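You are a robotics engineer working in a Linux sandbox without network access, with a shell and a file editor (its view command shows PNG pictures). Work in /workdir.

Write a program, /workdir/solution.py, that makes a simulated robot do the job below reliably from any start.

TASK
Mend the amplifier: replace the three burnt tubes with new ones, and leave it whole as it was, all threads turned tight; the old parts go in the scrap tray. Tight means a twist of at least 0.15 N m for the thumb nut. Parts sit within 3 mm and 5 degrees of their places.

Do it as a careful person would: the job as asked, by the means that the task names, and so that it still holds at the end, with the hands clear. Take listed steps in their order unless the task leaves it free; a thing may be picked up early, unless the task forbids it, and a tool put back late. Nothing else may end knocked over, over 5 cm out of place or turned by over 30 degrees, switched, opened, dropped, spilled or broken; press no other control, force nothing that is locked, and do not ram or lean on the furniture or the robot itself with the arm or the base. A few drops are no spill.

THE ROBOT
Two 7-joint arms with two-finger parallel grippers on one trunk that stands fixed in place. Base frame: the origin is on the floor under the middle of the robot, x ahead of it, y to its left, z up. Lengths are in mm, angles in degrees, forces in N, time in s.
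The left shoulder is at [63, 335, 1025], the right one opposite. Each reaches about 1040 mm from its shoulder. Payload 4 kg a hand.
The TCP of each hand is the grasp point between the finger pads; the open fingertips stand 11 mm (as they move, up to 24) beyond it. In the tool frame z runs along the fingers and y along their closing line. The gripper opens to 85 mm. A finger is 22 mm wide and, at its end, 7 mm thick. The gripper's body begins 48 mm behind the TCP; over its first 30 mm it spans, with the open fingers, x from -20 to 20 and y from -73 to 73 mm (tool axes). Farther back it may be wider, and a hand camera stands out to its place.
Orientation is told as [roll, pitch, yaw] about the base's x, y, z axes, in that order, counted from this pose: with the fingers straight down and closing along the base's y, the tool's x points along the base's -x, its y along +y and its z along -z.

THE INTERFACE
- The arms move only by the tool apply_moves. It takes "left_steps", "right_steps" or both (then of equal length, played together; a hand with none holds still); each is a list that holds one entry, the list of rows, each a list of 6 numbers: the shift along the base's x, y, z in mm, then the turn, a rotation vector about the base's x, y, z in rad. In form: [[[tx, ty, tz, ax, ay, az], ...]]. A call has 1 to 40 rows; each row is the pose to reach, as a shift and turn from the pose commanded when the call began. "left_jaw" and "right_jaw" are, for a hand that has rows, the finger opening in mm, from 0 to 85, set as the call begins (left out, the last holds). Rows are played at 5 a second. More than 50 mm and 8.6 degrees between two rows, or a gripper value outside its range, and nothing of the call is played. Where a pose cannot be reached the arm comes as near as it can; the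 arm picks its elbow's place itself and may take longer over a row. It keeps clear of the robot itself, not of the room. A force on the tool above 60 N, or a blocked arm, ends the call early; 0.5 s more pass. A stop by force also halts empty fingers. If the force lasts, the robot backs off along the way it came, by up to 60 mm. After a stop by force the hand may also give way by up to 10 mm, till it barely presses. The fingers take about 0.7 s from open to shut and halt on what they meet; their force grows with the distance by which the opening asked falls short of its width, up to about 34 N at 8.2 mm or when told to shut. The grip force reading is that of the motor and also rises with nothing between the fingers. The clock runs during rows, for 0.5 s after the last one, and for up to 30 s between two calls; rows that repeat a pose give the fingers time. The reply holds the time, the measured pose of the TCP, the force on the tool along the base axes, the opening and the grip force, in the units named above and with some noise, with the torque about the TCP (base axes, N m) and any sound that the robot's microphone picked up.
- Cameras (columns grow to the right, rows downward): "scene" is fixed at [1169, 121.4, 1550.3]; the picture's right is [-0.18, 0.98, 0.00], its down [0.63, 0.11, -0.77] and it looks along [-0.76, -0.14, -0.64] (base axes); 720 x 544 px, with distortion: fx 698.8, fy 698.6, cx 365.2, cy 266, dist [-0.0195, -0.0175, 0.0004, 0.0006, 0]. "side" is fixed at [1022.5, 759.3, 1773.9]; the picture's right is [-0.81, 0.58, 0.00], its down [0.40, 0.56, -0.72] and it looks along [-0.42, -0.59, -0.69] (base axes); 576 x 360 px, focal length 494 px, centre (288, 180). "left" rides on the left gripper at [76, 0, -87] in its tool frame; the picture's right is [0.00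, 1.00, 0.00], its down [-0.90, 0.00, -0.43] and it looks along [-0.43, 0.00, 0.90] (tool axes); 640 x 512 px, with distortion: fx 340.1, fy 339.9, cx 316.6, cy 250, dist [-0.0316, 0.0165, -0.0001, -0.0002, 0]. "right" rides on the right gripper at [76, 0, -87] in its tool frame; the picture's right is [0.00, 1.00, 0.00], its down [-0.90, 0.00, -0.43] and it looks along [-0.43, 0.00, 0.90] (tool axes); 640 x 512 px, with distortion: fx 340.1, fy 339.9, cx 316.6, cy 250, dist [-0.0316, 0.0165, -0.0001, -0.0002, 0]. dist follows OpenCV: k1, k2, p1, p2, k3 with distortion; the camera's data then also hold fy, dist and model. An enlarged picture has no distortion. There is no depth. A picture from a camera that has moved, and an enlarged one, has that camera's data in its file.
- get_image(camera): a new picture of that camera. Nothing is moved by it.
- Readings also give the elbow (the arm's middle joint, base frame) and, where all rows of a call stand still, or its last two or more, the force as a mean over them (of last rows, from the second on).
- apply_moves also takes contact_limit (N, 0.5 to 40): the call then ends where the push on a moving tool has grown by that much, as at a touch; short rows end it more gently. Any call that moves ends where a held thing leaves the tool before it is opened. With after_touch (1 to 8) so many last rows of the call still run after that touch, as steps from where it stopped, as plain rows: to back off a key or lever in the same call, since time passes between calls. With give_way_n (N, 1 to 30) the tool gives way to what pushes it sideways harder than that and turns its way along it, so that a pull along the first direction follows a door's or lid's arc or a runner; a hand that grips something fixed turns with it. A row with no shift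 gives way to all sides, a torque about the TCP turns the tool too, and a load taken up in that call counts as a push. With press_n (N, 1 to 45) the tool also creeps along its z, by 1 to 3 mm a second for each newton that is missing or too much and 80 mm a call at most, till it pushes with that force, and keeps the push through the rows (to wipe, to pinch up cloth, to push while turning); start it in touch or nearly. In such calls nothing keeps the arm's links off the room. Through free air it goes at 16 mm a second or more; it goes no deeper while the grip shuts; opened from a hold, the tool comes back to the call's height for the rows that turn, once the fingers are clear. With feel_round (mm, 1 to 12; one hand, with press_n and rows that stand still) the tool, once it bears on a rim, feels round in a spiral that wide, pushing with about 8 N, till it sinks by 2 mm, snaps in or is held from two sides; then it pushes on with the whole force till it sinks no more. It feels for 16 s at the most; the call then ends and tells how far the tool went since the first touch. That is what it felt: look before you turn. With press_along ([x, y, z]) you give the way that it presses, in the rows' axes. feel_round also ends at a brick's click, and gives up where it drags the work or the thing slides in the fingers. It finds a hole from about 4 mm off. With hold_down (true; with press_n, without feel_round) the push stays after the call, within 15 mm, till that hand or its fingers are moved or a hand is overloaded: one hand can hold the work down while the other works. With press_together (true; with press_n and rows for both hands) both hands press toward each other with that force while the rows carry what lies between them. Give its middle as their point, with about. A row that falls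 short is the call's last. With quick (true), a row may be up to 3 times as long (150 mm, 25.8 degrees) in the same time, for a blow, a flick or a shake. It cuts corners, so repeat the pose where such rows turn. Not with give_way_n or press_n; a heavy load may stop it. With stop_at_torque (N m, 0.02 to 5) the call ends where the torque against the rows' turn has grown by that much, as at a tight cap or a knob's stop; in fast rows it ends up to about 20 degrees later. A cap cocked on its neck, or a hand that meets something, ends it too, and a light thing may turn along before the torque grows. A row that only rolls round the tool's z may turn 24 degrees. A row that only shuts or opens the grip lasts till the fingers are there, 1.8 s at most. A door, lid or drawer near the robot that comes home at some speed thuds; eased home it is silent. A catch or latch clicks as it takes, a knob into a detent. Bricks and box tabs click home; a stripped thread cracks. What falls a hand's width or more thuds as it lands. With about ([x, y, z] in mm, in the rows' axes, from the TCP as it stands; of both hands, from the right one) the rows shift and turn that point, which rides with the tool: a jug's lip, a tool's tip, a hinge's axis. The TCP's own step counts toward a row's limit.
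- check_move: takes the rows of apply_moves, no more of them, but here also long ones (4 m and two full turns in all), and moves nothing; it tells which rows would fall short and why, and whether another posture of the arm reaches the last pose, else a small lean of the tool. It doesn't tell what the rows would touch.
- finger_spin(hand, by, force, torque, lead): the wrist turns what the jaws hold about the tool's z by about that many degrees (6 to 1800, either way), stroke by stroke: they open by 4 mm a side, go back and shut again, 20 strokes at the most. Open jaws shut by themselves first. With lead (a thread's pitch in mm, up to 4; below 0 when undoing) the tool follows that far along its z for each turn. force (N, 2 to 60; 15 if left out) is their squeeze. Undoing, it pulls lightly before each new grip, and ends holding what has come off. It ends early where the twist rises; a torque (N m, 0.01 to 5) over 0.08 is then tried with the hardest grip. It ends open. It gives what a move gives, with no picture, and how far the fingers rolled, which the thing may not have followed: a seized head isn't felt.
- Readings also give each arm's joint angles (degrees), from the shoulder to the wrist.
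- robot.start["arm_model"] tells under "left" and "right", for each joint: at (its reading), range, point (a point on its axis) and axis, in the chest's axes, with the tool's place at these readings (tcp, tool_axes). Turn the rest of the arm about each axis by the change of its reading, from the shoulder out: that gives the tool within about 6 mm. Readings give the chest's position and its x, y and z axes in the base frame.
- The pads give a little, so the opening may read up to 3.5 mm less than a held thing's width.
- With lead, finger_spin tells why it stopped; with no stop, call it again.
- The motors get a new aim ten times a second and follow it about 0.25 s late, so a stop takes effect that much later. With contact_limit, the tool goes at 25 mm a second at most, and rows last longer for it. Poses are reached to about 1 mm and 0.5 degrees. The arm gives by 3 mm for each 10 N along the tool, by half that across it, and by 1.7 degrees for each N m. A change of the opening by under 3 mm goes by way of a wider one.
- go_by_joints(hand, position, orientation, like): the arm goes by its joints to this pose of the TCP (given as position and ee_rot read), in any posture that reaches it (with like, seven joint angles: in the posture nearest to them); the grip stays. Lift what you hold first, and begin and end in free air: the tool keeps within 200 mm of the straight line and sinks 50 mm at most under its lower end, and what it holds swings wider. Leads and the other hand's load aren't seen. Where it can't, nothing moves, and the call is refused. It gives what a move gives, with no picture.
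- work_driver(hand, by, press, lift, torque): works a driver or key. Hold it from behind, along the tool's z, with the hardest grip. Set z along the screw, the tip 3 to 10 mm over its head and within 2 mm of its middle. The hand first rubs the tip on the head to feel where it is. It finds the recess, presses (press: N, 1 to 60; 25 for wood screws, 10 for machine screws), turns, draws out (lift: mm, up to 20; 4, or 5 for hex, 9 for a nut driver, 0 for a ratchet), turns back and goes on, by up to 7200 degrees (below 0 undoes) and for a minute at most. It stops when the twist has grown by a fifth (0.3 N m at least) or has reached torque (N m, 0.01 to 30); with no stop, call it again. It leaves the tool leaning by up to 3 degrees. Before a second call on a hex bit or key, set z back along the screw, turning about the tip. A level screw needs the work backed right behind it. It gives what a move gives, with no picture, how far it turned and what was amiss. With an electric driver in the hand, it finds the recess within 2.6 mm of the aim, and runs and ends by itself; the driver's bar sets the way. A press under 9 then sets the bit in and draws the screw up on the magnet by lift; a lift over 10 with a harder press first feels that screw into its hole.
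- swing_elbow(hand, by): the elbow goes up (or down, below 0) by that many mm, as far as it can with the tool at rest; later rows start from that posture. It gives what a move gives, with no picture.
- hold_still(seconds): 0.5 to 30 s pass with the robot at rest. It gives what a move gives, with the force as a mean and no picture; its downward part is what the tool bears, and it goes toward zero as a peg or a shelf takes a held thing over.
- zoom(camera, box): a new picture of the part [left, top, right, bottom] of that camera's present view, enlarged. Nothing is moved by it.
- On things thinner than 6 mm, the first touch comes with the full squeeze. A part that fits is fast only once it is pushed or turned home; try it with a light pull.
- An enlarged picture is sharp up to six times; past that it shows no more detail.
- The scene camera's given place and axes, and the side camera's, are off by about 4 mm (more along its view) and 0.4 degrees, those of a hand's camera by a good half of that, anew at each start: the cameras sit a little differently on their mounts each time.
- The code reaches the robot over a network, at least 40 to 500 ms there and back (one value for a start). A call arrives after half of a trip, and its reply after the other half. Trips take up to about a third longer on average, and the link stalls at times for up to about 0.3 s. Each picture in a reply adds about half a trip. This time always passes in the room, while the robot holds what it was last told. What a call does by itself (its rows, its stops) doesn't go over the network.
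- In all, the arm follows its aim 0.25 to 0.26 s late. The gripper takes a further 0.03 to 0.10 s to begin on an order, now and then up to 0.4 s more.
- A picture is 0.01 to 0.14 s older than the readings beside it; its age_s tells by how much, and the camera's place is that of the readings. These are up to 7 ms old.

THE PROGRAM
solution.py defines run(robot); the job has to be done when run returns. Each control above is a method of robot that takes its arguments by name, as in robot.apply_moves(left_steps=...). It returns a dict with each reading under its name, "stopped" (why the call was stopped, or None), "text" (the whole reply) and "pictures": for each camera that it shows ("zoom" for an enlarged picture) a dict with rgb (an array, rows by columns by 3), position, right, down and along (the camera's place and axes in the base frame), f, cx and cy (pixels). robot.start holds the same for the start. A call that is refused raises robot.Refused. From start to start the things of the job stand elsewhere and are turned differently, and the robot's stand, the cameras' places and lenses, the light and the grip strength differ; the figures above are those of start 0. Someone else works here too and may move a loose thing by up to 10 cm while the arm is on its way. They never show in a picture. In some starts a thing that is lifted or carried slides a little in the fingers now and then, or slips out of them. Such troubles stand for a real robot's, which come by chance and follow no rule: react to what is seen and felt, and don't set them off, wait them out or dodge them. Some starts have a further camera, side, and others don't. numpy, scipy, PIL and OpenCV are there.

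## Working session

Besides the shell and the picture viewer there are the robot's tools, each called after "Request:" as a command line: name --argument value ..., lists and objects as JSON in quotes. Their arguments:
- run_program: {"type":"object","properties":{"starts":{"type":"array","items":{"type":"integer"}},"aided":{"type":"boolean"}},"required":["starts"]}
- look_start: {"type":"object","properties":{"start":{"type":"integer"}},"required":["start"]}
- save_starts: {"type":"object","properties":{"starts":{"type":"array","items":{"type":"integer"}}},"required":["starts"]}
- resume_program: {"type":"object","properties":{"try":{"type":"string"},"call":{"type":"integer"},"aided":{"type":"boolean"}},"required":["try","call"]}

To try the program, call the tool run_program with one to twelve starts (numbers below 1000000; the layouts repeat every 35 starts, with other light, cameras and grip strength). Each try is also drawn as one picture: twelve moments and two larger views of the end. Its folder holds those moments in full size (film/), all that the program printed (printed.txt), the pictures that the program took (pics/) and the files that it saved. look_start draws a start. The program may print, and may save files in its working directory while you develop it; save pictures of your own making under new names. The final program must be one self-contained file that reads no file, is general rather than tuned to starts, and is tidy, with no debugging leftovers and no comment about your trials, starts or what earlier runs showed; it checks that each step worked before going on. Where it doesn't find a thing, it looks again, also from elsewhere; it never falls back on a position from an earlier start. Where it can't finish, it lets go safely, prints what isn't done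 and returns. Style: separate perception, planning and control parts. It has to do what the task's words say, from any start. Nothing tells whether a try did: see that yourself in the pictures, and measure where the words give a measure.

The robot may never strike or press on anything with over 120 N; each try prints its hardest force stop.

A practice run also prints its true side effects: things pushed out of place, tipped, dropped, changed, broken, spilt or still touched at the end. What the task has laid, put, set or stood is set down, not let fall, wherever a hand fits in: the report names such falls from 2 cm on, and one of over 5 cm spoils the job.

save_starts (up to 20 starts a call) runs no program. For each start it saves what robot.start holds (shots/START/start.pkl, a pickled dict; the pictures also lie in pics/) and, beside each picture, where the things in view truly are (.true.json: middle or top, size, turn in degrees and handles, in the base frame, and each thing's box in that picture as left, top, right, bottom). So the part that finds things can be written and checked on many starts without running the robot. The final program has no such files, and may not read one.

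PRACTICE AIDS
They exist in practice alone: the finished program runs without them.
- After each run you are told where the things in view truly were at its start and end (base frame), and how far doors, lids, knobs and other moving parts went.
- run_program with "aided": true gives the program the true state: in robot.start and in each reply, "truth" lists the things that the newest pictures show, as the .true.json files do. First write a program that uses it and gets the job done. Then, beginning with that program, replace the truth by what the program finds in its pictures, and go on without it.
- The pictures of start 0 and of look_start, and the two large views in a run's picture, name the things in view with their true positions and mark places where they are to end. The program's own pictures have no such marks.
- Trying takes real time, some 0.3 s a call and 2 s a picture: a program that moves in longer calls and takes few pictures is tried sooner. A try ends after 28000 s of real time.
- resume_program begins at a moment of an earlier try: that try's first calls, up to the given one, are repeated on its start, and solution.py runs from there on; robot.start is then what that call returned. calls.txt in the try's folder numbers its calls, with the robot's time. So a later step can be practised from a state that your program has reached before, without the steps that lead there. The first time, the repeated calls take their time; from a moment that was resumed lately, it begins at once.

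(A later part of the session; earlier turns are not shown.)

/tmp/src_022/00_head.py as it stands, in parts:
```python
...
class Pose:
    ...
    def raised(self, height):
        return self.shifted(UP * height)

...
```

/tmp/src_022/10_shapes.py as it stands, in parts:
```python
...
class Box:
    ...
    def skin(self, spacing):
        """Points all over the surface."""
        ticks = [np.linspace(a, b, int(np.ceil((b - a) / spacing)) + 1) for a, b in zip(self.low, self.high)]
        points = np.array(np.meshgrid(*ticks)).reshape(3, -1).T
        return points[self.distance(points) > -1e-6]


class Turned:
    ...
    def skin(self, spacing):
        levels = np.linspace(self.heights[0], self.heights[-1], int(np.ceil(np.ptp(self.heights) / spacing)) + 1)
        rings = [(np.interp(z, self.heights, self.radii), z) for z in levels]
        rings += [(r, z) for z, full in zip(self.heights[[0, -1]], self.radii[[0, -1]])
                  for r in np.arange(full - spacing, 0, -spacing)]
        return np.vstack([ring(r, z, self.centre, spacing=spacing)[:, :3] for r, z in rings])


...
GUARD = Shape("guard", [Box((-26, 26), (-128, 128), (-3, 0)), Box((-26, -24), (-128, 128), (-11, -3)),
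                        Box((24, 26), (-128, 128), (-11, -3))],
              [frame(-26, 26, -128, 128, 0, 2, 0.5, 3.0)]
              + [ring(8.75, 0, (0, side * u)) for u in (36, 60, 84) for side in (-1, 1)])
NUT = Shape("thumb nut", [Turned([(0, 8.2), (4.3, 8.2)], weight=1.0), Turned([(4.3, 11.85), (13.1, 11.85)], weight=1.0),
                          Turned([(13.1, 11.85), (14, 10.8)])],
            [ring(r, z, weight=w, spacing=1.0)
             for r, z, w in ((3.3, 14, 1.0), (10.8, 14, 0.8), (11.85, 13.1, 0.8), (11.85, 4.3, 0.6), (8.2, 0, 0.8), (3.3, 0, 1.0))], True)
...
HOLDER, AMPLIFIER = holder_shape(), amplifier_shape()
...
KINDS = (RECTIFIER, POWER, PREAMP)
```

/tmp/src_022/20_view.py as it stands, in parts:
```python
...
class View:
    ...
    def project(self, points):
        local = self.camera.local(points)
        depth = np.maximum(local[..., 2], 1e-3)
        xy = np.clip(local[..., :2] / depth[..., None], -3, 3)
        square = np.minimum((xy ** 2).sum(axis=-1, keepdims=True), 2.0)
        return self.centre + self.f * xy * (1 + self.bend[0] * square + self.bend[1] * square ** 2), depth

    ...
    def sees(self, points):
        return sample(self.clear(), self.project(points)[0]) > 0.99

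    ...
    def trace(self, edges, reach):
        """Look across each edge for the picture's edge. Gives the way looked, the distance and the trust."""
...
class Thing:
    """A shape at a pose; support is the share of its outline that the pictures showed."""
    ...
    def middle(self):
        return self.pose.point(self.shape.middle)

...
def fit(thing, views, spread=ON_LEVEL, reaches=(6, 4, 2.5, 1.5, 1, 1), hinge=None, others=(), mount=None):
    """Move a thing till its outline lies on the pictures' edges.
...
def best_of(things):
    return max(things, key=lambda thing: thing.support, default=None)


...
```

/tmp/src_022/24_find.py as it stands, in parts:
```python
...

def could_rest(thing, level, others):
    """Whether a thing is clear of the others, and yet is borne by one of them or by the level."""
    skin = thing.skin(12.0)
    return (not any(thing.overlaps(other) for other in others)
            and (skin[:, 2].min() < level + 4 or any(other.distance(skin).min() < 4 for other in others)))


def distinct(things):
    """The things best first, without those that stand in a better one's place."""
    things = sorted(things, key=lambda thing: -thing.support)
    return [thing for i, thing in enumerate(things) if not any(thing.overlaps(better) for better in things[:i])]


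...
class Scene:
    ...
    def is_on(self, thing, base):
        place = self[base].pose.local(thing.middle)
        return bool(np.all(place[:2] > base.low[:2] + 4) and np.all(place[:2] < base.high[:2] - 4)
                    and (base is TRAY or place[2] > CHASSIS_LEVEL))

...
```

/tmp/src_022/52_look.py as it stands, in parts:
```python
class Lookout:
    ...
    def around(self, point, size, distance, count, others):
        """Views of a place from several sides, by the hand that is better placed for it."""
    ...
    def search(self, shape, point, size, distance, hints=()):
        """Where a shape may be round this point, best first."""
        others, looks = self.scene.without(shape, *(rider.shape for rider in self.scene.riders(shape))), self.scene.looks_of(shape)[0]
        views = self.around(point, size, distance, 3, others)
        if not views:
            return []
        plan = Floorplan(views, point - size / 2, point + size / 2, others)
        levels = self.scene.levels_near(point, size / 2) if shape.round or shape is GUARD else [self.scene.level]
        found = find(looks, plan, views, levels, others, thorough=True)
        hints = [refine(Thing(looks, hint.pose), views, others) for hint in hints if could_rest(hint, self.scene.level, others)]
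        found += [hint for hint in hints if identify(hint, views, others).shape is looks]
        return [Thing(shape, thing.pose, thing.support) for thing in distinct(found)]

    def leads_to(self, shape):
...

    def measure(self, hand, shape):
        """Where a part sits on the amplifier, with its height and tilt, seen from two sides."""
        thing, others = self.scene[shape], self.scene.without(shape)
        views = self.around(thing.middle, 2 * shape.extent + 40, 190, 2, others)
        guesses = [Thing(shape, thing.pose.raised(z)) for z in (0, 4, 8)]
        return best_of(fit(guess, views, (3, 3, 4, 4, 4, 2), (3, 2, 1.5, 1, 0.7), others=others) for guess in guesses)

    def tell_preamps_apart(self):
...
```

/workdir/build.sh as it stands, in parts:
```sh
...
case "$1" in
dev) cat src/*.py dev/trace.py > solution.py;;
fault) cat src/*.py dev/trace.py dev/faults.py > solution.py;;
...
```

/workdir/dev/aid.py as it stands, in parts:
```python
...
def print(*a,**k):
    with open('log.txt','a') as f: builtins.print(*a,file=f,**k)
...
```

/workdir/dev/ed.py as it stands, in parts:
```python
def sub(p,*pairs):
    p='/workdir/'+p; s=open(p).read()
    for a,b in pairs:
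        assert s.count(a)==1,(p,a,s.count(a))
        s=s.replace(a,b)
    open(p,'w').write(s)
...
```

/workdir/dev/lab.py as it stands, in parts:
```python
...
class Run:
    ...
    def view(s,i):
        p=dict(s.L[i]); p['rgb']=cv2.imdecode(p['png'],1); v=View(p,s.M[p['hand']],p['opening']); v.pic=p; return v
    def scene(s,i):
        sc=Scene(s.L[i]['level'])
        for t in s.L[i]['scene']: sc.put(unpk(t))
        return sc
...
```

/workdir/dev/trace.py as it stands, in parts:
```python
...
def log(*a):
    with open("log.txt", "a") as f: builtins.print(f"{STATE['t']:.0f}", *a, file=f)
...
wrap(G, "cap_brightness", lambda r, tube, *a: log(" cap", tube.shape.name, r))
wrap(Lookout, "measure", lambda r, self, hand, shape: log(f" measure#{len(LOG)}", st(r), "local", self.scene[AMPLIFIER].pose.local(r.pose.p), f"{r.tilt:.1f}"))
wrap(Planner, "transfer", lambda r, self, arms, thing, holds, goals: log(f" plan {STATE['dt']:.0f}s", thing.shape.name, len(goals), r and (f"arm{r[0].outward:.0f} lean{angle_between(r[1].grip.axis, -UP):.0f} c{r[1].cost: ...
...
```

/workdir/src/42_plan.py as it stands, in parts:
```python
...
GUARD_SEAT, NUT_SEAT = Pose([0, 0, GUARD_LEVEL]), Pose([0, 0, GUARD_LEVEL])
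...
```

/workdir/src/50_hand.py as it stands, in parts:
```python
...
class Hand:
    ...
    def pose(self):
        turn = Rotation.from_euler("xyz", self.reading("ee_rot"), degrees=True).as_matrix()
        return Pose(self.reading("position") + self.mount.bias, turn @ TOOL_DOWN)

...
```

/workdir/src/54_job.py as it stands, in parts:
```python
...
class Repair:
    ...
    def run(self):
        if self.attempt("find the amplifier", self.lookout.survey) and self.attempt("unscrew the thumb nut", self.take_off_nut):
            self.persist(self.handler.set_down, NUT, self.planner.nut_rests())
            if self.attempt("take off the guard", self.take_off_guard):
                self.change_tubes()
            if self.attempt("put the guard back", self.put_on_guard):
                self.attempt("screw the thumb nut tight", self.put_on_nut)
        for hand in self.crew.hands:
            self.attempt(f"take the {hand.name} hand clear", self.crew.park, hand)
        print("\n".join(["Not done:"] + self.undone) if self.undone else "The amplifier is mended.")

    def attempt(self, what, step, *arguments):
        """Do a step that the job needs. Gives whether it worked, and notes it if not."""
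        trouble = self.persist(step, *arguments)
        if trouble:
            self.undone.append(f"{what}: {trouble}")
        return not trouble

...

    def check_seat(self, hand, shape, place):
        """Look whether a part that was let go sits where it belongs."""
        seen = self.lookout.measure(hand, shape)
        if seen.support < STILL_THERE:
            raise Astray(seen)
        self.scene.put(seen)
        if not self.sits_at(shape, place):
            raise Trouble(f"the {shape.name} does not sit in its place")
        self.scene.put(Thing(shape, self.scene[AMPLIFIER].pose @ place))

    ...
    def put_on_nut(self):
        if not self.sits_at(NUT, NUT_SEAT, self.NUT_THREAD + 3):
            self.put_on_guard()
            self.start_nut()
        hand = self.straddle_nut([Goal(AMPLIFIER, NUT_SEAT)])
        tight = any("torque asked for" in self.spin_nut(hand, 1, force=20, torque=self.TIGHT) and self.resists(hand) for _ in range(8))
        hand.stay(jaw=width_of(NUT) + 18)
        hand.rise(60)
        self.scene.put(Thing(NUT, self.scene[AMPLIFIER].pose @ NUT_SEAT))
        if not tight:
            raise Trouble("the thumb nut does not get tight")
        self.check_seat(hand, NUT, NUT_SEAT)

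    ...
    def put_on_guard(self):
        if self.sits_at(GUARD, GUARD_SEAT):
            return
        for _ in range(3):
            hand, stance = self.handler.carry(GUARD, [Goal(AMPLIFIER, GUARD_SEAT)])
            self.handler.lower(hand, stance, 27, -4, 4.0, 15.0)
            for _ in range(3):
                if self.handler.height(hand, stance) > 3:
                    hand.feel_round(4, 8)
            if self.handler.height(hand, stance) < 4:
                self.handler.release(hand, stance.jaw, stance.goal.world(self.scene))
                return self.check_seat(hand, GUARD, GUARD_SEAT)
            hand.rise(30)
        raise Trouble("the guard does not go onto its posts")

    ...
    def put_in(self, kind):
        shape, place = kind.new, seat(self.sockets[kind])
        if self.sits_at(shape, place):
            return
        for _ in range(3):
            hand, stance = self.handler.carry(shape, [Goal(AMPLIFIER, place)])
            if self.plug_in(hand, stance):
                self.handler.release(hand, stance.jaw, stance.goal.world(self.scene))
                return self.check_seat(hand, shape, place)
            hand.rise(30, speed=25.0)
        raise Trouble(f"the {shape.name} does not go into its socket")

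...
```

View /workdir/m.png

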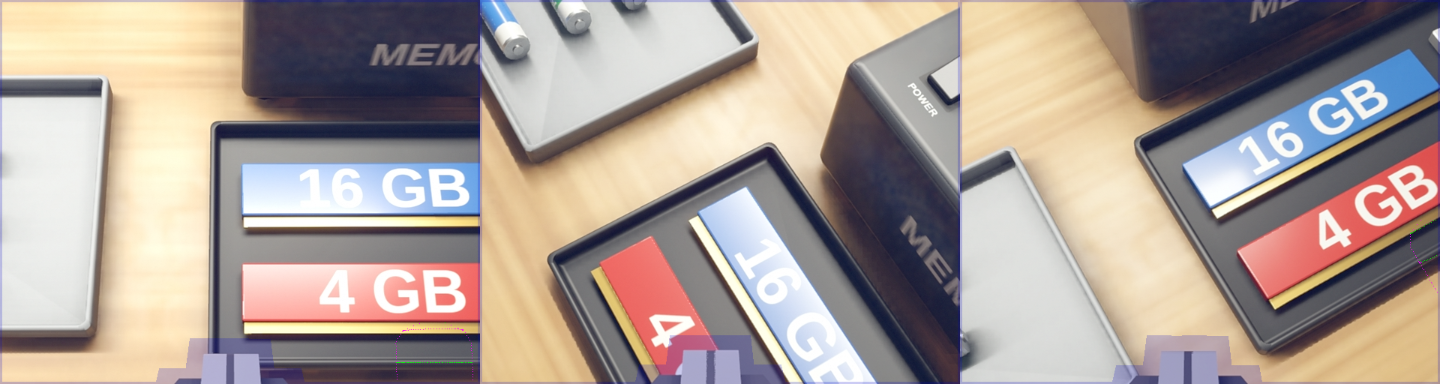

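```bash
cd /workdir && python - <<'EOF'
import sys; sys.path.insert(0,'dev')
from ed import *
sub('src/24_find.py',
('''def could_rest(thing, level, others):''','''def refine_perched(thing, views, others):
    """Fit a part that may stand a little high or askew."""
    guesses = [Thing(thing.shape, thing.pose.raised(z)) for z in (0, 4, 8)]
    return best_of(fit(guess, views, (3, 3, 4, 4, 4, 2), (3, 2, 1.5, 1, 0.7), others=others) for guess in guesses)


def coverage(thing, views):
    """One for a thing that lies inside half of the views or more."""
    return min(1.0, 2 * np.mean([view.sees(thing.skin(12.0)) for view in views]))


def could_rest(thing, level, others):'''))
sub('src/52_look.py',
('''        return [Thing(shape, thing.pose, thing.support) for thing in distinct(found)]
''','''        found += [refine_perched(thing, views, others) for thing in found if shape.kind and thing.tilt < 5 and self.scene.is_on(thing, AMPLIFIER)]
        return distinct(Thing(shape, thing.pose, thing.support * coverage(thing, views)) for thing in found)
'''),
('''        views = self.around(thing.middle, 2 * shape.extent + 40, 190, 2, others)
        guesses = [Thing(shape, thing.pose.raised(z)) for z in (0, 4, 8)]
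        return best_of(fit(guess, views, (3, 3, 4, 4, 4, 2), (3, 2, 1.5, 1, 0.7), others=others) for guess in guesses)
''','''        return refine_perched(thing, self.around(thing.middle, 2 * shape.extent + 40, 190, 2, others), others)
'''),
('''    def measure(self, hand, shape):''','''    def measure(self, shape):'''))
sub('src/54_job.py',
('''            if self.attempt("put the guard back", self.put_on_guard):
                self.attempt("screw the thumb nut tight", self.put_on_nut)
''','''            if self.attempt("put the guard back", self.put_on_guard) and not self.attempt("screw the thumb nut tight", self.put_on_nut):
                self.attempt("leave the guard in its place", self.put_on_guard)
'''),
('''    def check_seat(self, hand, shape, place):''','''    def check_seat(self, shape, place):'''),
('''self.lookout.measure(hand, shape)''','''self.lookout.measure(shape)'''),
('''self.check_seat(hand, NUT, NUT_SEAT)''','''self.check_seat(NUT, NUT_SEAT)'''),
('''self.check_seat(hand, GUARD, GUARD_SEAT)''','''self.check_seat(GUARD, GUARD_SEAT)'''),
('''self.check_seat(hand, shape, place)''','''self.check_seat(shape, place)'''))
sub('dev/trace.py',('lambda r, self, hand, shape: log(f" measure#','lambda r, self, shape: log(f" measure#'))
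EOF
./build.sh dev; python - <<'EOF'
exec(open('/workdir/dev/lab.py').read())
for d in ('020_start39','020_start42','020_start47'):
    R=Run(d)
    idx=[i for i,p in enumerate(R.L) if 'search/around' in p['tag']]
    for i in idx[::3]:
        sc=R.scene(i+3); views=[R.view(j) for j in range(i,i+3)]
        t=min((sc[k.new] for k in KINDS if k.new in sc),key=lambda t:np.linalg.norm(views[0].project(t.middle[None])[0][0]-views[0].centre))
        print(d,i,t.shape.name,[round(v.sees(t.skin(12.)).mean(),2) for v in views],coverage(t,views))
EOF
```

```text
2408 solution.py
020_start39 53 new power tube [np.float64(1.0), np.float64(1.0), np.float64(1.0)] 1.0
020_start39 61 new rectifier tube [np.float64(1.0), np.float64(1.0), np.float64(1.0)] 1.0
020_start39 69 new preamp tube [np.float64(1.0), np.float64(1.0), np.float64(1.0)] 1.0
020_start42 55 new rectifier tube [np.float64(1.0), np.float64(1.0), np.float64(1.0)] 1.0
020_start42 63 new power tube [np.float64(1.0), np.float64(1.0), np.float64(1.0)] 1.0
020_start42 71 new preamp tube [np.float64(1.0), np.float64(1.0), np.float64(1.0)] 1.0
020_start47 53 new rectifier tube [np.float64(1.0), np.float64(1.0), np.float64(1.0)] 1.0
020_start47 61 new power tube [np.float64(1.0), np.float64(1.0), np.float64(1.0)] 1.0
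020_start47 69 new preamp tube [np.float64(1.0), np.float64(1.0), np.float64(1.0)] 1.0
```

Request:
run_program --starts '[61,62,64,67,700,701,702,706,713,719,728,731]' --aided false

```text
start 61: the program ran to its end; ended at 1310 s after 476 calls; force stops 0; side effects: none; picture: runs/024_start61/film.png
truly, at the start (base frame, mm): headphone amplifier middle [628.0, -40.0, 880.0], turned -78.0 degrees; tube guard middle [605.0, -45.0, 938.0], turned -78.0 degrees; tube middle [570.0, 193.0, 839.0], turned 41.0 degrees; tube middle [725.0, 193.0, 837.0], turned 147.0 degrees; tube middle [623.0, 355.0, 826.0], turned 131.0 degrees; tube middle [621.0, -125.0, 879.0], turned -78.0 degrees; thumb nut middle [605.0, -45.0, 951.0], turned -78.0 degrees; burnt tube middle [588.0, 35.0, 892.0], turned -78.0 degrees; burnt tube middle [597.0, -10.0, 890.0], turned -78.0 degrees; burnt tube middle [613.0, -84.0, 879.0], turned -78.0 degrees; tamp scrap top [616.0, -312.0, 804.0], turned -88.0 degrees
truly, at the end (base frame, mm): headphone amplifier middle [628.0, -40.0, 880.0], turned -78.0 degrees; tube guard middle [604.0, -45.0, 938.0], turned -78.0 degrees; tube middle [588.0, 35.0, 892.0], turned -96.0 degrees; tube middle [597.0, -10.0, 890.0], turned 9.0 degrees; tube middle [613.0, -84.0, 879.0], turned 160.0 degrees; tube middle [621.0, -125.0, 879.0], turned -78.0 degrees; thumb nut middle [605.0, -45.0, 951.0], turned 61.0 degrees; burnt tube middle [660.0, -331.0, 820.0], turned -170.0 degrees; burnt tube middle [599.0, -271.0, 819.0], turned 89.0 degrees; burnt tube middle [607.0, -360.0, 814.0], turned 94.0 degrees; tamp scrap top [616.0, -312.0, 804.0], turned -88.0 degrees; scrap tray middle [616.0, -312.0, 815.0], turned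 -88.0 degrees
truly, parts that move: test rig power switch turns from 0 (shut) to 24 (open) degrees: -0 at the start, -0 to -0 on the way, -0 at the end; battery tester test button slides from 0 (shut) to 3 (open) mm: -0 at the start, -0 to -0 on the way, -0 at the end; tester cradle contact spring slides from 0 (shut) to 2 (open) mm: -0 at the start, -0 to -0 on the way, -0 at the end
The amplifier is mended.

start 62: the program ran to its end; ended at 1250 s after 473 calls; force stops 0; side effects: none; picture: runs/024_start62/film.png
truly, at the start (base frame, mm): headphone amplifier middle [576.0, -96.0, 880.0], turned -100.0 degrees; tube guard middle [553.0, -92.0, 938.0], turned -100.0 degrees; tube middle [757.0, 67.0, 839.0], turned 8.0 degrees; tube middle [706.0, 140.0, 837.0], turned 87.0 degrees; tube middle [674.0, 292.0, 826.0], turned 117.0 degrees; tube middle [538.0, -173.0, 879.0], turned -100.0 degrees; thumb nut middle [553.0, -92.0, 951.0], turned -100.0 degrees; burnt tube middle [567.0, -11.0, 892.0], turned -100.0 degrees; burnt tube middle [559.0, -56.0, 890.0], turned -100.0 degrees; burnt tube middle [546.0, -131.0, 879.0], turned -100.0 degrees; tamp scrap top [551.0, -358.0, 804.0], turned -86.0 degrees; tube holder middle [598.0, 189.0, 813.0], turned -91.0 degrees; scrap tray middle [551.0, -358.0, 815.0], turned -86.0 degrees; battery tester test button middle [779.0, 209.0, 827.0], slid to -0.0 (shut 0.0, open 3.0); memory stick middle [742.0, -345.0, 807.0], turned -88.0 degrees
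truly, at the end (base frame, mm): headphone amplifier middle [576.0, -96.0, 880.0], turned -100.0 degrees; tube guard middle [553.0, -92.0, 938.0], turned -100.0 degrees; tube middle [567.0, -11.0, 892.0], turned 58.0 degrees; tube middle [559.0, -57.0, 890.0], turned -58.0 degrees; tube middle [546.0, -131.0, 879.0], turned -58.0 degrees; tube middle [538.0, -173.0, 879.0], turned -100.0 degrees; thumb nut middle [553.0, -92.0, 951.0], turned -141.0 degrees; burnt tube middle [511.0, -383.0, 820.0], turned -5.0 degrees; burnt tube middle [581.0, -373.0, 819.0], turned 2.0 degrees; burnt tube middle [519.0, -318.0, 815.0], turned 94.0 degrees; tamp scrap top [552.0, -358.0, 804.0], turned -86.0 degrees; scrap tray middle [552.0, -358.0, 815.0], turned -86.0 degrees; sponge middle [770.0, 580.0, 816.0], turned 180.0 degrees
truly, parts that move: battery tester test button slides from 0 (shut) to 3 (open) mm: -0 at the start, -0 to -0 on the way, -0 at the end; test rig power switch turns from 0 (shut) to 24 (open) degrees: -0 at the start, -0 to -0 on the way, -0 at the end; test rig test button slides from 0 (shut) to 3 (open) mm: -0 at the start, -0 to -0 on the way, -0 at the end; test rig stop button slides from 0 (shut) to 3 (open) mm: -0 at the start, -0 to -0 on the way, -0 at the end; tester cradle contact spring slides from 0 (shut) to 2 (open) mm: -0 at the start, -0 to -0 on the way, -0 at the end
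The amplifier is mended.

start 64: the program ran to its end; ended at 1185 s after 465 calls; force stops 0; side effects: none; picture: runs/024_start64/film.png
truly, at the start (base frame, mm): headphone amplifier middle [565.0, -1.0, 880.0], turned -94.0 degrees; tube guard middle [541.0, 1.0, 938.0], turned -94.0 degrees; tube middle [678.0, 188.0, 839.0], turned 36.0 degrees; tube middle [699.0, 17.0, 837.0], turned 7.0 degrees; tube middle [544.0, 172.0, 826.0], turned -162.0 degrees; tube middle [535.0, -81.0, 879.0], turned -94.0 degrees; thumb nut middle [541.0, 1.0, 951.0], turned -94.0 degrees; burnt tube middle [548.0, 83.0, 892.0], turned -94.0 degrees; burnt tube middle [544.0, 37.0, 890.0], turned -94.0 degrees; burnt tube middle [538.0, -39.0, 879.0], turned -94.0 degrees; tamp scrap top [568.0, -255.0, 804.0], turned -84.0 degrees
truly, at the end (base frame, mm): headphone amplifier middle [565.0, -1.0, 880.0], turned -94.0 degrees; tube guard middle [540.0, 1.0, 938.0], turned -94.0 degrees; tube middle [547.0, 83.0, 892.0], turned 166.0 degrees; tube middle [544.0, 37.0, 890.0], turned -117.0 degrees; tube middle [538.0, -39.0, 879.0], turned -4.0 degrees; tube middle [535.0, -81.0, 879.0], turned -94.0 degrees; thumb nut middle [541.0, 1.0, 951.0], turned 59.0 degrees; burnt tube middle [613.0, -272.0, 820.0], turned -165.0 degrees; burnt tube middle [527.0, -287.0, 819.0], turned -175.0 degrees; burnt tube middle [537.0, -213.0, 815.0], turned 96.0 degrees; tamp scrap top [568.0, -255.0, 804.0], turned -84.0 degrees; tube holder middle [588.0, 301.0, 813.0], turned -92.0 degrees; scrap tray middle [568.0, -255.0, 815.0], turned -84.0 degrees
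truly, parts that move: test rig test button slides from 0 (shut) to 3 (open) mm: -0 at the start, -0 to -0 on the way, -0 at the end; test rig power switch turns from 0 (shut) to 24 (open) degrees: -0 at the start, -0 to -0 on the way, -0 at the end; test rig stop button slides from 0 (shut) to 3 (open) mm: -0 at the start, -0 to -0 on the way, -0 at the end; battery tester test button slides from 0 (shut) to 3 (open) mm: -0 at the start, -0 to -0 on the way, -0 at the end; tester cradle contact spring slides from 0 (shut) to 2 (open) mm: -0 at the start, -0 to -0 on the way, -0 at the end
The amplifier is mended.

start 67: the program ran to its end; ended at 1240 s after 470 calls; force stops 0; side effects: none; picture: runs/024_start67/film.png
truly, at the start (base frame, mm): headphone amplifier middle [569.0, 1.0, 880.0], turned -80.0 degrees; tube guard middle [545.0, -4.0, 938.0], turned -80.0 degrees; tube middle [668.0, 206.0, 839.0], turned 5.0 degrees; tube middle [715.0, 248.0, 837.0], turned -88.0 degrees; tube middle [623.0, 377.0, 826.0], turned -39.0 degrees; tube middle [560.0, -84.0, 879.0], turned -80.0 degrees; thumb nut middle [545.0, -4.0, 951.0], turned -80.0 degrees; burnt tube middle [531.0, 77.0, 892.0], turned -80.0 degrees; burnt tube middle [539.0, 32.0, 890.0], turned -80.0 degrees; burnt tube middle [553.0, -43.0, 879.0], turned -80.0 degrees; tamp scrap top [545.0, -259.0, 804.0], turned -89.0 degrees; tube holder middle [549.0, 296.0, 813.0], turned -95.0 degrees
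truly, at the end (base frame, mm): headphone amplifier middle [569.0, 1.0, 880.0], turned -80.0 degrees; tube guard middle [546.0, -4.0, 938.0], turned -80.0 degrees; tube middle [530.0, 77.0, 892.0], turned 60.0 degrees; tube middle [539.0, 32.0, 890.0], turned -137.0 degrees; tube middle [553.0, -43.0, 879.0], turned 162.0 degrees; tube middle [560.0, -84.0, 879.0], turned -80.0 degrees; thumb nut middle [545.0, -4.0, 951.0], turned 54.0 degrees; burnt tube middle [595.0, -278.0, 820.0], turned -162.0 degrees; burnt tube middle [505.0, -281.0, 819.0], turned -178.0 degrees; burnt tube middle [514.0, -216.0, 815.0], turned 91.0 degrees; tamp scrap top [545.0, -259.0, 804.0], turned -89.0 degrees; tube holder middle [549.0, 296.0, 813.0], turned -95.0 degrees; scrap tray middle [545.0, -259.0, 815.0], turned -89.0 degrees; sponge middle [770.0, 680.0, 816.0], turned 180.0 degrees
truly, parts that move: test rig test button slides from 0 (shut) to 3 (open) mm: -0 at the start, -0 to -0 on the way, -0 at the end; test rig power switch turns from 0 (shut) to 24 (open) degrees: -0 at the start, -0 to -0 on the way, -0 at the end; test rig stop button slides from 0 (shut) to 3 (open) mm: -0 at the start, -0 to -0 on the way, -0 at the end; battery tester test button slides from 0 (shut) to 3 (open) mm: -0 at the start, -0 to -0 on the way, -0 at the end; tester cradle contact spring slides from 0 (shut) to 2 (open) mm: -0 at the start, -0 to -0 on the way, -0 at the end
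The amplifier is mended.

start 700: the program ran to its end; ended at 1189 s after 466 calls; force stops 0; side effects: none; picture: runs/024_start700/film.png
truly, at the start (base frame, mm): headphone amplifier middle [625.0, -8.0, 880.0], turned -85.0 degrees; tube guard middle [601.0, -10.0, 938.0], turned -85.0 degrees; tube middle [604.0, 236.0, 839.0], turned -160.0 degrees; tube middle [566.0, 303.0, 837.0], turned -54.0 degrees; tube middle [614.0, 301.0, 811.0], turned -102.0 degrees; tube middle [608.0, -92.0, 879.0], turned -85.0 degrees; thumb nut middle [601.0, -10.0, 951.0], turned -85.0 degrees; burnt tube middle [594.0, 72.0, 892.0], turned -85.0 degrees; burnt tube middle [598.0, 26.0, 890.0], turned -85.0 degrees; burnt tube middle [605.0, -50.0, 879.0], turned -85.0 degrees; tamp scrap top [625.0, -281.0, 804.0], turned -82.0 degrees; tube holder middle [670.0, 247.0, 813.0], turned -104.0 degrees
truly, at the end (base frame, mm): headphone amplifier middle [625.0, -8.0, 880.0], turned -85.0 degrees; tube guard middle [601.0, -10.0, 938.0], turned -85.0 degrees; tube middle [594.0, 72.0, 892.0], turned -109.0 degrees; tube middle [598.0, 26.0, 890.0], turned -34.0 degrees; tube middle [605.0, -50.0, 879.0], turned 108.0 degrees; tube middle [608.0, -92.0, 879.0], turned -85.0 degrees; thumb nut middle [601.0, -10.0, 951.0], turned 64.0 degrees; burnt tube middle [575.0, -309.0, 820.0], turned -165.0 degrees; burnt tube middle [683.0, -294.0, 818.0], turned -168.0 degrees; burnt tube middle [611.0, -239.0, 815.0], turned 92.0 degrees; tamp scrap top [625.0, -281.0, 804.0], turned -82.0 degrees; scrap tray middle [625.0, -281.0, 815.0], turned -82.0 degrees
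truly, parts that move: battery tester test button slides from 0 (shut) to 3 (open) mm: -0 at the start, -0 to -0 on the way, -0 at the end; tester cradle contact spring slides from 0 (shut) to 2 (open) mm: -0 at the start, -0 to -0 on the way, -0 at the end
The amplifier is mended.

start 701: the program ran to its end; ended at 1321 s after 458 calls; force stops 0; side effects: none; picture: runs/024_start701/film.png
truly, at the start (base frame, mm): headphone amplifier middle [588.0, -15.0, 880.0], turned -90.0 degrees; tube guard middle [564.0, -14.0, 938.0], turned -90.0 degrees; tube middle [681.0, 365.0, 839.0], turned 74.0 degrees; tube middle [634.0, 171.0, 851.0], turned -58.0 degrees; tube middle [509.0, 277.0, 826.0], turned -104.0 degrees; tube middle [564.0, -96.0, 879.0], turned -90.0 degrees; thumb nut middle [564.0, -14.0, 951.0], turned -90.0 degrees; burnt tube middle [565.0, 68.0, 892.0], turned -90.0 degrees; burnt tube middle [565.0, 22.0, 890.0], turned -90.0 degrees; burnt tube middle [564.0, -54.0, 879.0], turned -90.0 degrees; tamp scrap top [581.0, -261.0, 804.0], turned -97.0 degrees; scrap tray middle [581.0, -261.0, 815.0], turned -97.0 degrees
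truly, at the end (base frame, mm): headphone amplifier middle [588.0, -15.0, 880.0], turned -90.0 degrees; tube guard middle [565.0, -15.0, 938.0], turned -90.0 degrees; tube middle [565.0, 68.0, 892.0], turned -151.0 degrees; tube middle [565.0, 22.0, 890.0], turned -28.0 degrees; tube middle [564.0, -54.0, 879.0], turned -74.0 degrees; tube middle [564.0, -96.0, 879.0], turned -90.0 degrees; thumb nut middle [564.0, -14.0, 951.0], turned 64.0 degrees; burnt tube middle [633.0, -288.0, 820.0], turned -13.0 degrees; burnt tube middle [564.0, -215.0, 819.0], turned 80.0 degrees; burnt tube middle [547.0, -304.0, 815.0], turned 83.0 degrees; tamp scrap top [582.0, -261.0, 804.0], turned -97.0 degrees; scrap tray middle [582.0, -261.0, 815.0], turned -97.0 degrees
truly, parts that move: test rig power switch turns from 0 (shut) to 24 (open) degrees: -0 at the start, -0 to -0 on the way, -0 at the end; test rig test button slides from 0 (shut) to 3 (open) mm: -0 at the start, -0 to -0 on the way, -0 at the end; test rig stop button slides from 0 (shut) to 3 (open) mm: -0 at the start, -0 to -0 on the way, -0 at the end; battery tester test button slides from 0 (shut) to 3 (open) mm: -0 at the start, -0 to -0 on the way, -0 at the end; tester cradle contact spring slides from 0 (shut) to 2 (open) mm: -0 at the start, -0 to -0 on the way, -0 at the end
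The amplifier is mended.

start 702: the program ran to its end; ended at 1227 s after 466 calls; force stops 0; side effects: none; picture: runs/024_start702/film.png
truly, at the start (base frame, mm): headphone amplifier middle [654.0, -26.0, 880.0], turned -96.0 degrees; tube guard middle [630.0, -23.0, 938.0], turned -96.0 degrees; tube middle [643.0, 326.0, 839.0], turned -60.0 degrees; tube middle [792.0, 302.0, 837.0], turned -72.0 degrees; tube middle [627.0, 199.0, 826.0], turned 155.0 degrees; tube middle [621.0, -104.0, 879.0], turned -96.0 degrees; thumb nut middle [630.0, -23.0, 951.0], turned -96.0 degrees; burnt tube middle [639.0, 59.0, 892.0], turned -96.0 degrees; burnt tube middle [634.0, 13.0, 890.0], turned -96.0 degrees; burnt tube middle [625.0, -63.0, 879.0], turned -96.0 degrees; tamp scrap top [686.0, -322.0, 804.0], turned -94.0 degrees; tube holder middle [698.0, 236.0, 813.0], turned -92.0 degrees
truly, at the end (base frame, mm): headphone amplifier middle [653.0, -25.0, 880.0], turned -96.0 degrees; tube guard middle [629.0, -22.0, 938.0], turned -96.0 degrees; tube middle [639.0, 59.0, 892.0], turned -26.0 degrees; tube middle [634.0, 13.0, 890.0], turned -168.0 degrees; tube middle [625.0, -62.0, 879.0], turned -5.0 degrees; tube middle [620.0, -104.0, 879.0], turned -96.0 degrees; thumb nut middle [630.0, -23.0, 951.0], turned 57.0 degrees; burnt tube middle [734.0, -333.0, 820.0], turned 164.0 degrees; burnt tube middle [662.0, -375.0, 819.0], turned 86.0 degrees; burnt tube middle [687.0, -273.0, 815.0], turned 85.0 degrees; tamp scrap top [686.0, -322.0, 804.0], turned -94.0 degrees; scrap tray middle [686.0, -322.0, 815.0], turned -94.0 degrees
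truly, parts that move: battery tester test button slides from 0 (shut) to 3 (open) mm: -0 at the start, -0 to -0 on the way, -0 at the end; tester cradle contact spring slides from 0 (shut) to 2 (open) mm: -0 at the start, -0 to -0 on the way, -0 at the end
The amplifier is mended.

start 706: the program ran to its end; ended at 1421 s after 549 calls; force stops 0; side effects: none; picture: runs/024_start706/film.png
truly, at the start (base frame, mm): headphone amplifier middle [574.0, -107.0, 880.0], turned -78.0 degrees; tube guard middle [550.0, -112.0, 938.0], turned -78.0 degrees; tube middle [536.0, 139.0, 839.0], turned -117.0 degrees; tube middle [676.0, 238.0, 837.0], turned 62.0 degrees; tube middle [524.0, 166.0, 810.0], turned -94.0 degrees; tube middle [567.0, -192.0, 879.0], turned -78.0 degrees; thumb nut middle [550.0, -112.0, 951.0], turned -78.0 degrees; burnt tube middle [534.0, -32.0, 892.0], turned -78.0 degrees; burnt tube middle [543.0, -77.0, 890.0], turned -78.0 degrees; burnt tube middle [559.0, -151.0, 879.0], turned -78.0 degrees; tamp scrap top [588.0, -365.0, 804.0], turned -97.0 degrees; tube holder middle [605.0, 165.0, 813.0], turned -90.0 degrees
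truly, at the end (base frame, mm): headphone amplifier middle [574.0, -107.0, 880.0], turned -78.0 degrees; tube guard middle [551.0, -113.0, 938.0], turned -78.0 degrees; tube middle [533.0, -32.0, 892.0], turned 105.0 degrees; tube middle [543.0, -77.0, 890.0], turned 13.0 degrees; tube middle [558.0, -151.0, 879.0], turned 26.0 degrees; tube middle [567.0, -193.0, 879.0], turned -78.0 degrees; thumb nut middle [550.0, -112.0, 951.0], turned 65.0 degrees; burnt tube middle [641.0, -393.0, 819.0], turned -24.0 degrees; burnt tube middle [594.0, -335.0, 819.0], turned 84.0 degrees; burnt tube middle [574.0, -412.0, 815.0], turned 85.0 degrees; tamp scrap top [589.0, -365.0, 804.0], turned -97.0 degrees; scrap tray middle [589.0, -365.0, 815.0], turned -97.0 degrees; sponge middle [770.0, 580.0, 816.0], turned 180.0 degrees
truly, parts that move: test rig test button slides from 0 (shut) to 3 (open) mm: -0 at the start, -0 to -0 on the way, -0 at the end; test rig stop button slides from 0 (shut) to 3 (open) mm: -0 at the start, -0 to -0 on the way, -0 at the end; test rig power switch turns from 0 (shut) to 24 (open) degrees: -0 at the start, -0 to -0 on the way, -0 at the end; battery tester test button slides from 0 (shut) to 3 (open) mm: -0 at the start, -0 to -0 on the way, -0 at the end; tester cradle contact spring slides from 0 (shut) to 2 (open) mm: -0 at the start, -0 to -0 on the way, -0 at the end; soldering station heat knob turns from 0 (shut) to 120 (open) degrees: 60 at the start, 60 to 60 on the way, 60 at the end; soldering station power switch turns from 0 (shut) to 24 (open) degrees: -0 at the start, -0 to -0 on the way, -0 at the end
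The amplifier is mended.

start 713: the program ran to its end; ended at 1370 s after 465 calls; force stops 0; side effects: none; picture: runs/024_start713/film.png
truly, at the start (base frame, mm): headphone amplifier middle [618.0, -52.0, 880.0], turned -86.0 degrees; tube guard middle [594.0, -53.0, 938.0], turned -86.0 degrees; tube middle [733.0, 183.0, 839.0], turned 11.0 degrees; tube middle [759.0, 80.0, 837.0], turned -173.0 degrees; tube middle [672.0, 345.0, 810.0], turned -31.0 degrees; tube middle [600.0, -135.0, 879.0], turned -86.0 degrees; thumb nut middle [594.0, -53.0, 951.0], turned -86.0 degrees; burnt tube middle [588.0, 28.0, 892.0], turned -86.0 degrees; burnt tube middle [591.0, -18.0, 890.0], turned -86.0 degrees; burnt tube middle [597.0, -93.0, 879.0], turned -86.0 degrees; tamp scrap top [655.0, -319.0, 804.0], turned -87.0 degrees; tube holder middle [613.0, 237.0, 813.0], turned -120.0 degrees
truly, at the end (base frame, mm): headphone amplifier middle [617.0, -52.0, 880.0], turned -86.0 degrees; tube guard middle [593.0, -53.0, 938.0], turned -86.0 degrees; tube middle [587.0, 28.0, 892.0], turned 150.0 degrees; tube middle [591.0, -18.0, 890.0], turned 71.0 degrees; tube middle [596.0, -93.0, 879.0], turned -25.0 degrees; tube middle [599.0, -135.0, 879.0], turned -86.0 degrees; thumb nut middle [593.0, -54.0, 951.0], turned 61.0 degrees; burnt tube middle [712.0, -335.0, 819.0], turned -6.0 degrees; burnt tube middle [601.0, -342.0, 819.0], turned 174.0 degrees; burnt tube middle [645.0, -278.0, 815.0], turned 91.0 degrees; tamp scrap top [656.0, -319.0, 804.0], turned -87.0 degrees; scrap tray middle [656.0, -319.0, 815.0], turned -87.0 degrees
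truly, parts that move: test rig power switch turns from 0 (shut) to 24 (open) degrees: -0 at the start, -0 to -0 on the way, -0 at the end; test rig test button slides from 0 (shut) to 3 (open) mm: -0 at the start, -0 to -0 on the way, -0 at the end; battery tester test button slides from 0 (shut) to 3 (open) mm: -0 at the start, -0 to -0 on the way, -0 at the end; tester cradle contact spring slides from 0 (shut) to 2 (open) mm: -0 at the start, -0 to -0 on the way, -0 at the end
The amplifier is mended.

start 719: the program ran to its end; ended at 1222 s after 476 calls; force stops 0; side effects: none; picture: runs/024_start719/film.png
truly, at the start (base frame, mm): headphone amplifier middle [675.0, -55.0, 880.0], turned -97.0 degrees; tube guard middle [651.0, -52.0, 938.0], turned -97.0 degrees; tube middle [648.0, 346.0, 839.0], turned 129.0 degrees; tube middle [659.0, 153.0, 851.0], turned -21.0 degrees; tube middle [794.0, 206.0, 826.0], turned 73.0 degrees; tube middle [641.0, -134.0, 879.0], turned -97.0 degrees; thumb nut middle [651.0, -52.0, 951.0], turned -97.0 degrees; burnt tube middle [660.0, 29.0, 892.0], turned -97.0 degrees; burnt tube middle [655.0, -17.0, 890.0], turned -97.0 degrees; burnt tube middle [646.0, -92.0, 879.0], turned -97.0 degrees; tamp scrap top [714.0, -330.0, 804.0], turned -86.0 degrees
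truly, at the end (base frame, mm): headphone amplifier middle [673.0, -56.0, 880.0], turned -97.0 degrees; tube guard middle [649.0, -53.0, 938.0], turned -97.0 degrees; tube middle [660.0, 29.0, 892.0], turned 138.0 degrees; tube middle [654.0, -17.0, 890.0], turned -28.0 degrees; tube middle [645.0, -92.0, 879.0], turned 95.0 degrees; tube middle [639.0, -134.0, 879.0], turned -97.0 degrees; thumb nut middle [650.0, -53.0, 951.0], turned -121.0 degrees; burnt tube middle [771.0, -334.0, 820.0], turned 5.0 degrees; burnt tube middle [693.0, -378.0, 819.0], turned 92.0 degrees; burnt tube middle [684.0, -297.0, 815.0], turned -79.0 degrees; tamp scrap top [715.0, -330.0, 804.0], turned -86.0 degrees
truly, parts that move: battery tester test button slides from 0 (shut) to 3 (open) mm: -0 at the start, -0 to -0 on the way, -0 at the end; tester cradle contact spring slides from 0 (shut) to 2 (open) mm: -0 at the start, -0 to -0 on the way, -0 at the end
The amplifier is mended.

start 728: the program ran to its end; ended at 1279 s after 471 calls; force stops 0; side effects: none; picture: runs/024_start728/film.png
truly, at the start (base frame, mm): headphone amplifier middle [568.0, -111.0, 880.0], turned -98.0 degrees; tube guard middle [545.0, -108.0, 938.0], turned -98.0 degrees; tube middle [740.0, -77.0, 839.0], turned -50.0 degrees; tube middle [455.0, 87.0, 814.0], turned -68.0 degrees; tube middle [715.0, 178.0, 826.0], turned -46.0 degrees; tube middle [533.0, -189.0, 879.0], turned -98.0 degrees; thumb nut middle [545.0, -108.0, 951.0], turned -98.0 degrees; burnt tube middle [556.0, -27.0, 892.0], turned -98.0 degrees; burnt tube middle [550.0, -72.0, 890.0], turned -98.0 degrees; burnt tube middle [539.0, -148.0, 879.0], turned -98.0 degrees; tamp scrap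 top [547.0, -374.0, 804.0], turned -86.0 degrees; tube holder middle [548.0, 167.0, 813.0], turned -62.0 degrees; scrap tray middle [547.0, -374.0, 815.0], turned -86.0 degrees; battery tester test button middle [779.0, 209.0, 827.0], slid to -0.0 (shut 0.0, open 3.0); rechargeable battery middle [790.0, 80.0, 811.0], turned -94.0 degrees
truly, at the end (base frame, mm): headphone amplifier middle [568.0, -111.0, 880.0], turned -98.0 degrees; tube guard middle [545.0, -108.0, 938.0], turned -98.0 degrees; tube middle [556.0, -27.0, 892.0], turned 48.0 degrees; tube middle [549.0, -72.0, 890.0], turned 40.0 degrees; tube middle [539.0, -148.0, 879.0], turned 66.0 degrees; tube middle [533.0, -189.0, 879.0], turned -98.0 degrees; thumb nut middle [544.0, -108.0, 951.0], turned -122.0 degrees; burnt tube middle [498.0, -397.0, 820.0], turned -21.0 degrees; burnt tube middle [586.0, -400.0, 819.0], turned 3.0 degrees; burnt tube middle [537.0, -345.0, 815.0], turned -81.0 degrees; tamp scrap top [547.0, -375.0, 804.0], turned -87.0 degrees; scrap tray middle [547.0, -375.0, 815.0], turned -87.0 degrees; sponge middle [770.0, 580.0, 816.0], turned 180.0 degrees
truly, parts that move: battery tester test button slides from 0 (shut) to 3 (open) mm: -0 at the start, -0 to -0 on the way, -0 at the end; test rig power switch turns from 0 (shut) to 24 (open) degrees: -0 at the start, -0 to -0 on the way, -0 at the end; test rig test button slides from 0 (shut) to 3 (open) mm: -0 at the start, -0 to -0 on the way, -0 at the end; test rig stop button slides from 0 (shut) to 3 (open) mm: -0 at the start, -0 to -0 on the way, -0 at the end; tester cradle contact spring slides from 0 (shut) to 2 (open) mm: -0 at the start, -0 to -0 on the way, -0 at the end
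The amplifier is mended.

start 731: the program ran to its end; ended at 1359 s after 503 calls; force stops 0; side effects: none; picture: runs/024_start731/film.png
truly, at the start (base frame, mm): headphone amplifier middle [581.0, 64.0, 880.0], turned -102.0 degrees; tube guard middle [557.0, 69.0, 938.0], turned -102.0 degrees; tube middle [702.0, 324.0, 816.0], turned -74.0 degrees; tube middle [609.0, 435.0, 837.0], turned 15.0 degrees; tube middle [531.0, 307.0, 826.0], turned -133.0 degrees; tube middle [540.0, -11.0, 879.0], turned -102.0 degrees; thumb nut middle [557.0, 69.0, 951.0], turned -102.0 degrees; burnt tube middle [575.0, 149.0, 892.0], turned -102.0 degrees; burnt tube middle [565.0, 104.0, 890.0], turned -102.0 degrees; burnt tube middle [549.0, 30.0, 879.0], turned -102.0 degrees; tamp scrap top [608.0, -193.0, 804.0], turned -95.0 degrees; tube holder middle [605.0, 315.0, 813.0], turned -90.0 degrees; scrap tray middle [608.0, -193.0, 815.0], turned -95.0 degrees
truly, at the end (base frame, mm): headphone amplifier middle [581.0, 64.0, 880.0], turned -102.0 degrees; tube guard middle [558.0, 69.0, 938.0], turned -102.0 degrees; tube middle [574.0, 149.0, 892.0], turned 154.0 degrees; tube middle [565.0, 104.0, 890.0], turned 18.0 degrees; tube middle [549.0, 30.0, 879.0], turned 49.0 degrees; tube middle [540.0, -11.0, 879.0], turned -102.0 degrees; thumb nut middle [557.0, 69.0, 951.0], turned 46.0 degrees; burnt tube middle [658.0, -218.0, 820.0], turned -132.0 degrees; burnt tube middle [582.0, -239.0, 819.0], turned -92.0 degrees; burnt tube middle [582.0, -147.0, 815.0], turned 86.0 degrees; tamp scrap top [609.0, -194.0, 804.0], turned -95.0 degrees; tube holder middle [605.0, 315.0, 813.0], turned -90.0 degrees
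truly, parts that move: test rig power switch turns from 0 (shut) to 24 (open) degrees: -0 at the start, -0 to -0 on the way, -0 at the end; test rig test button slides from 0 (shut) to 3 (open) mm: -0 at the start, -0 to -0 on the way, -0 at the end; test rig stop button slides from 0 (shut) to 3 (open) mm: -0 at the start, -0 to -0 on the way, -0 at the end; battery tester test button slides from 0 (shut) to 3 (open) mm: -0 at the start, -0 to -0 on the way, -0 at the end; tester cradle contact spring slides from 0 (shut) to 2 (open) mm: -0 at the start, -0 to -0 on the way, -0 at the end
The amplifier is mended.
```

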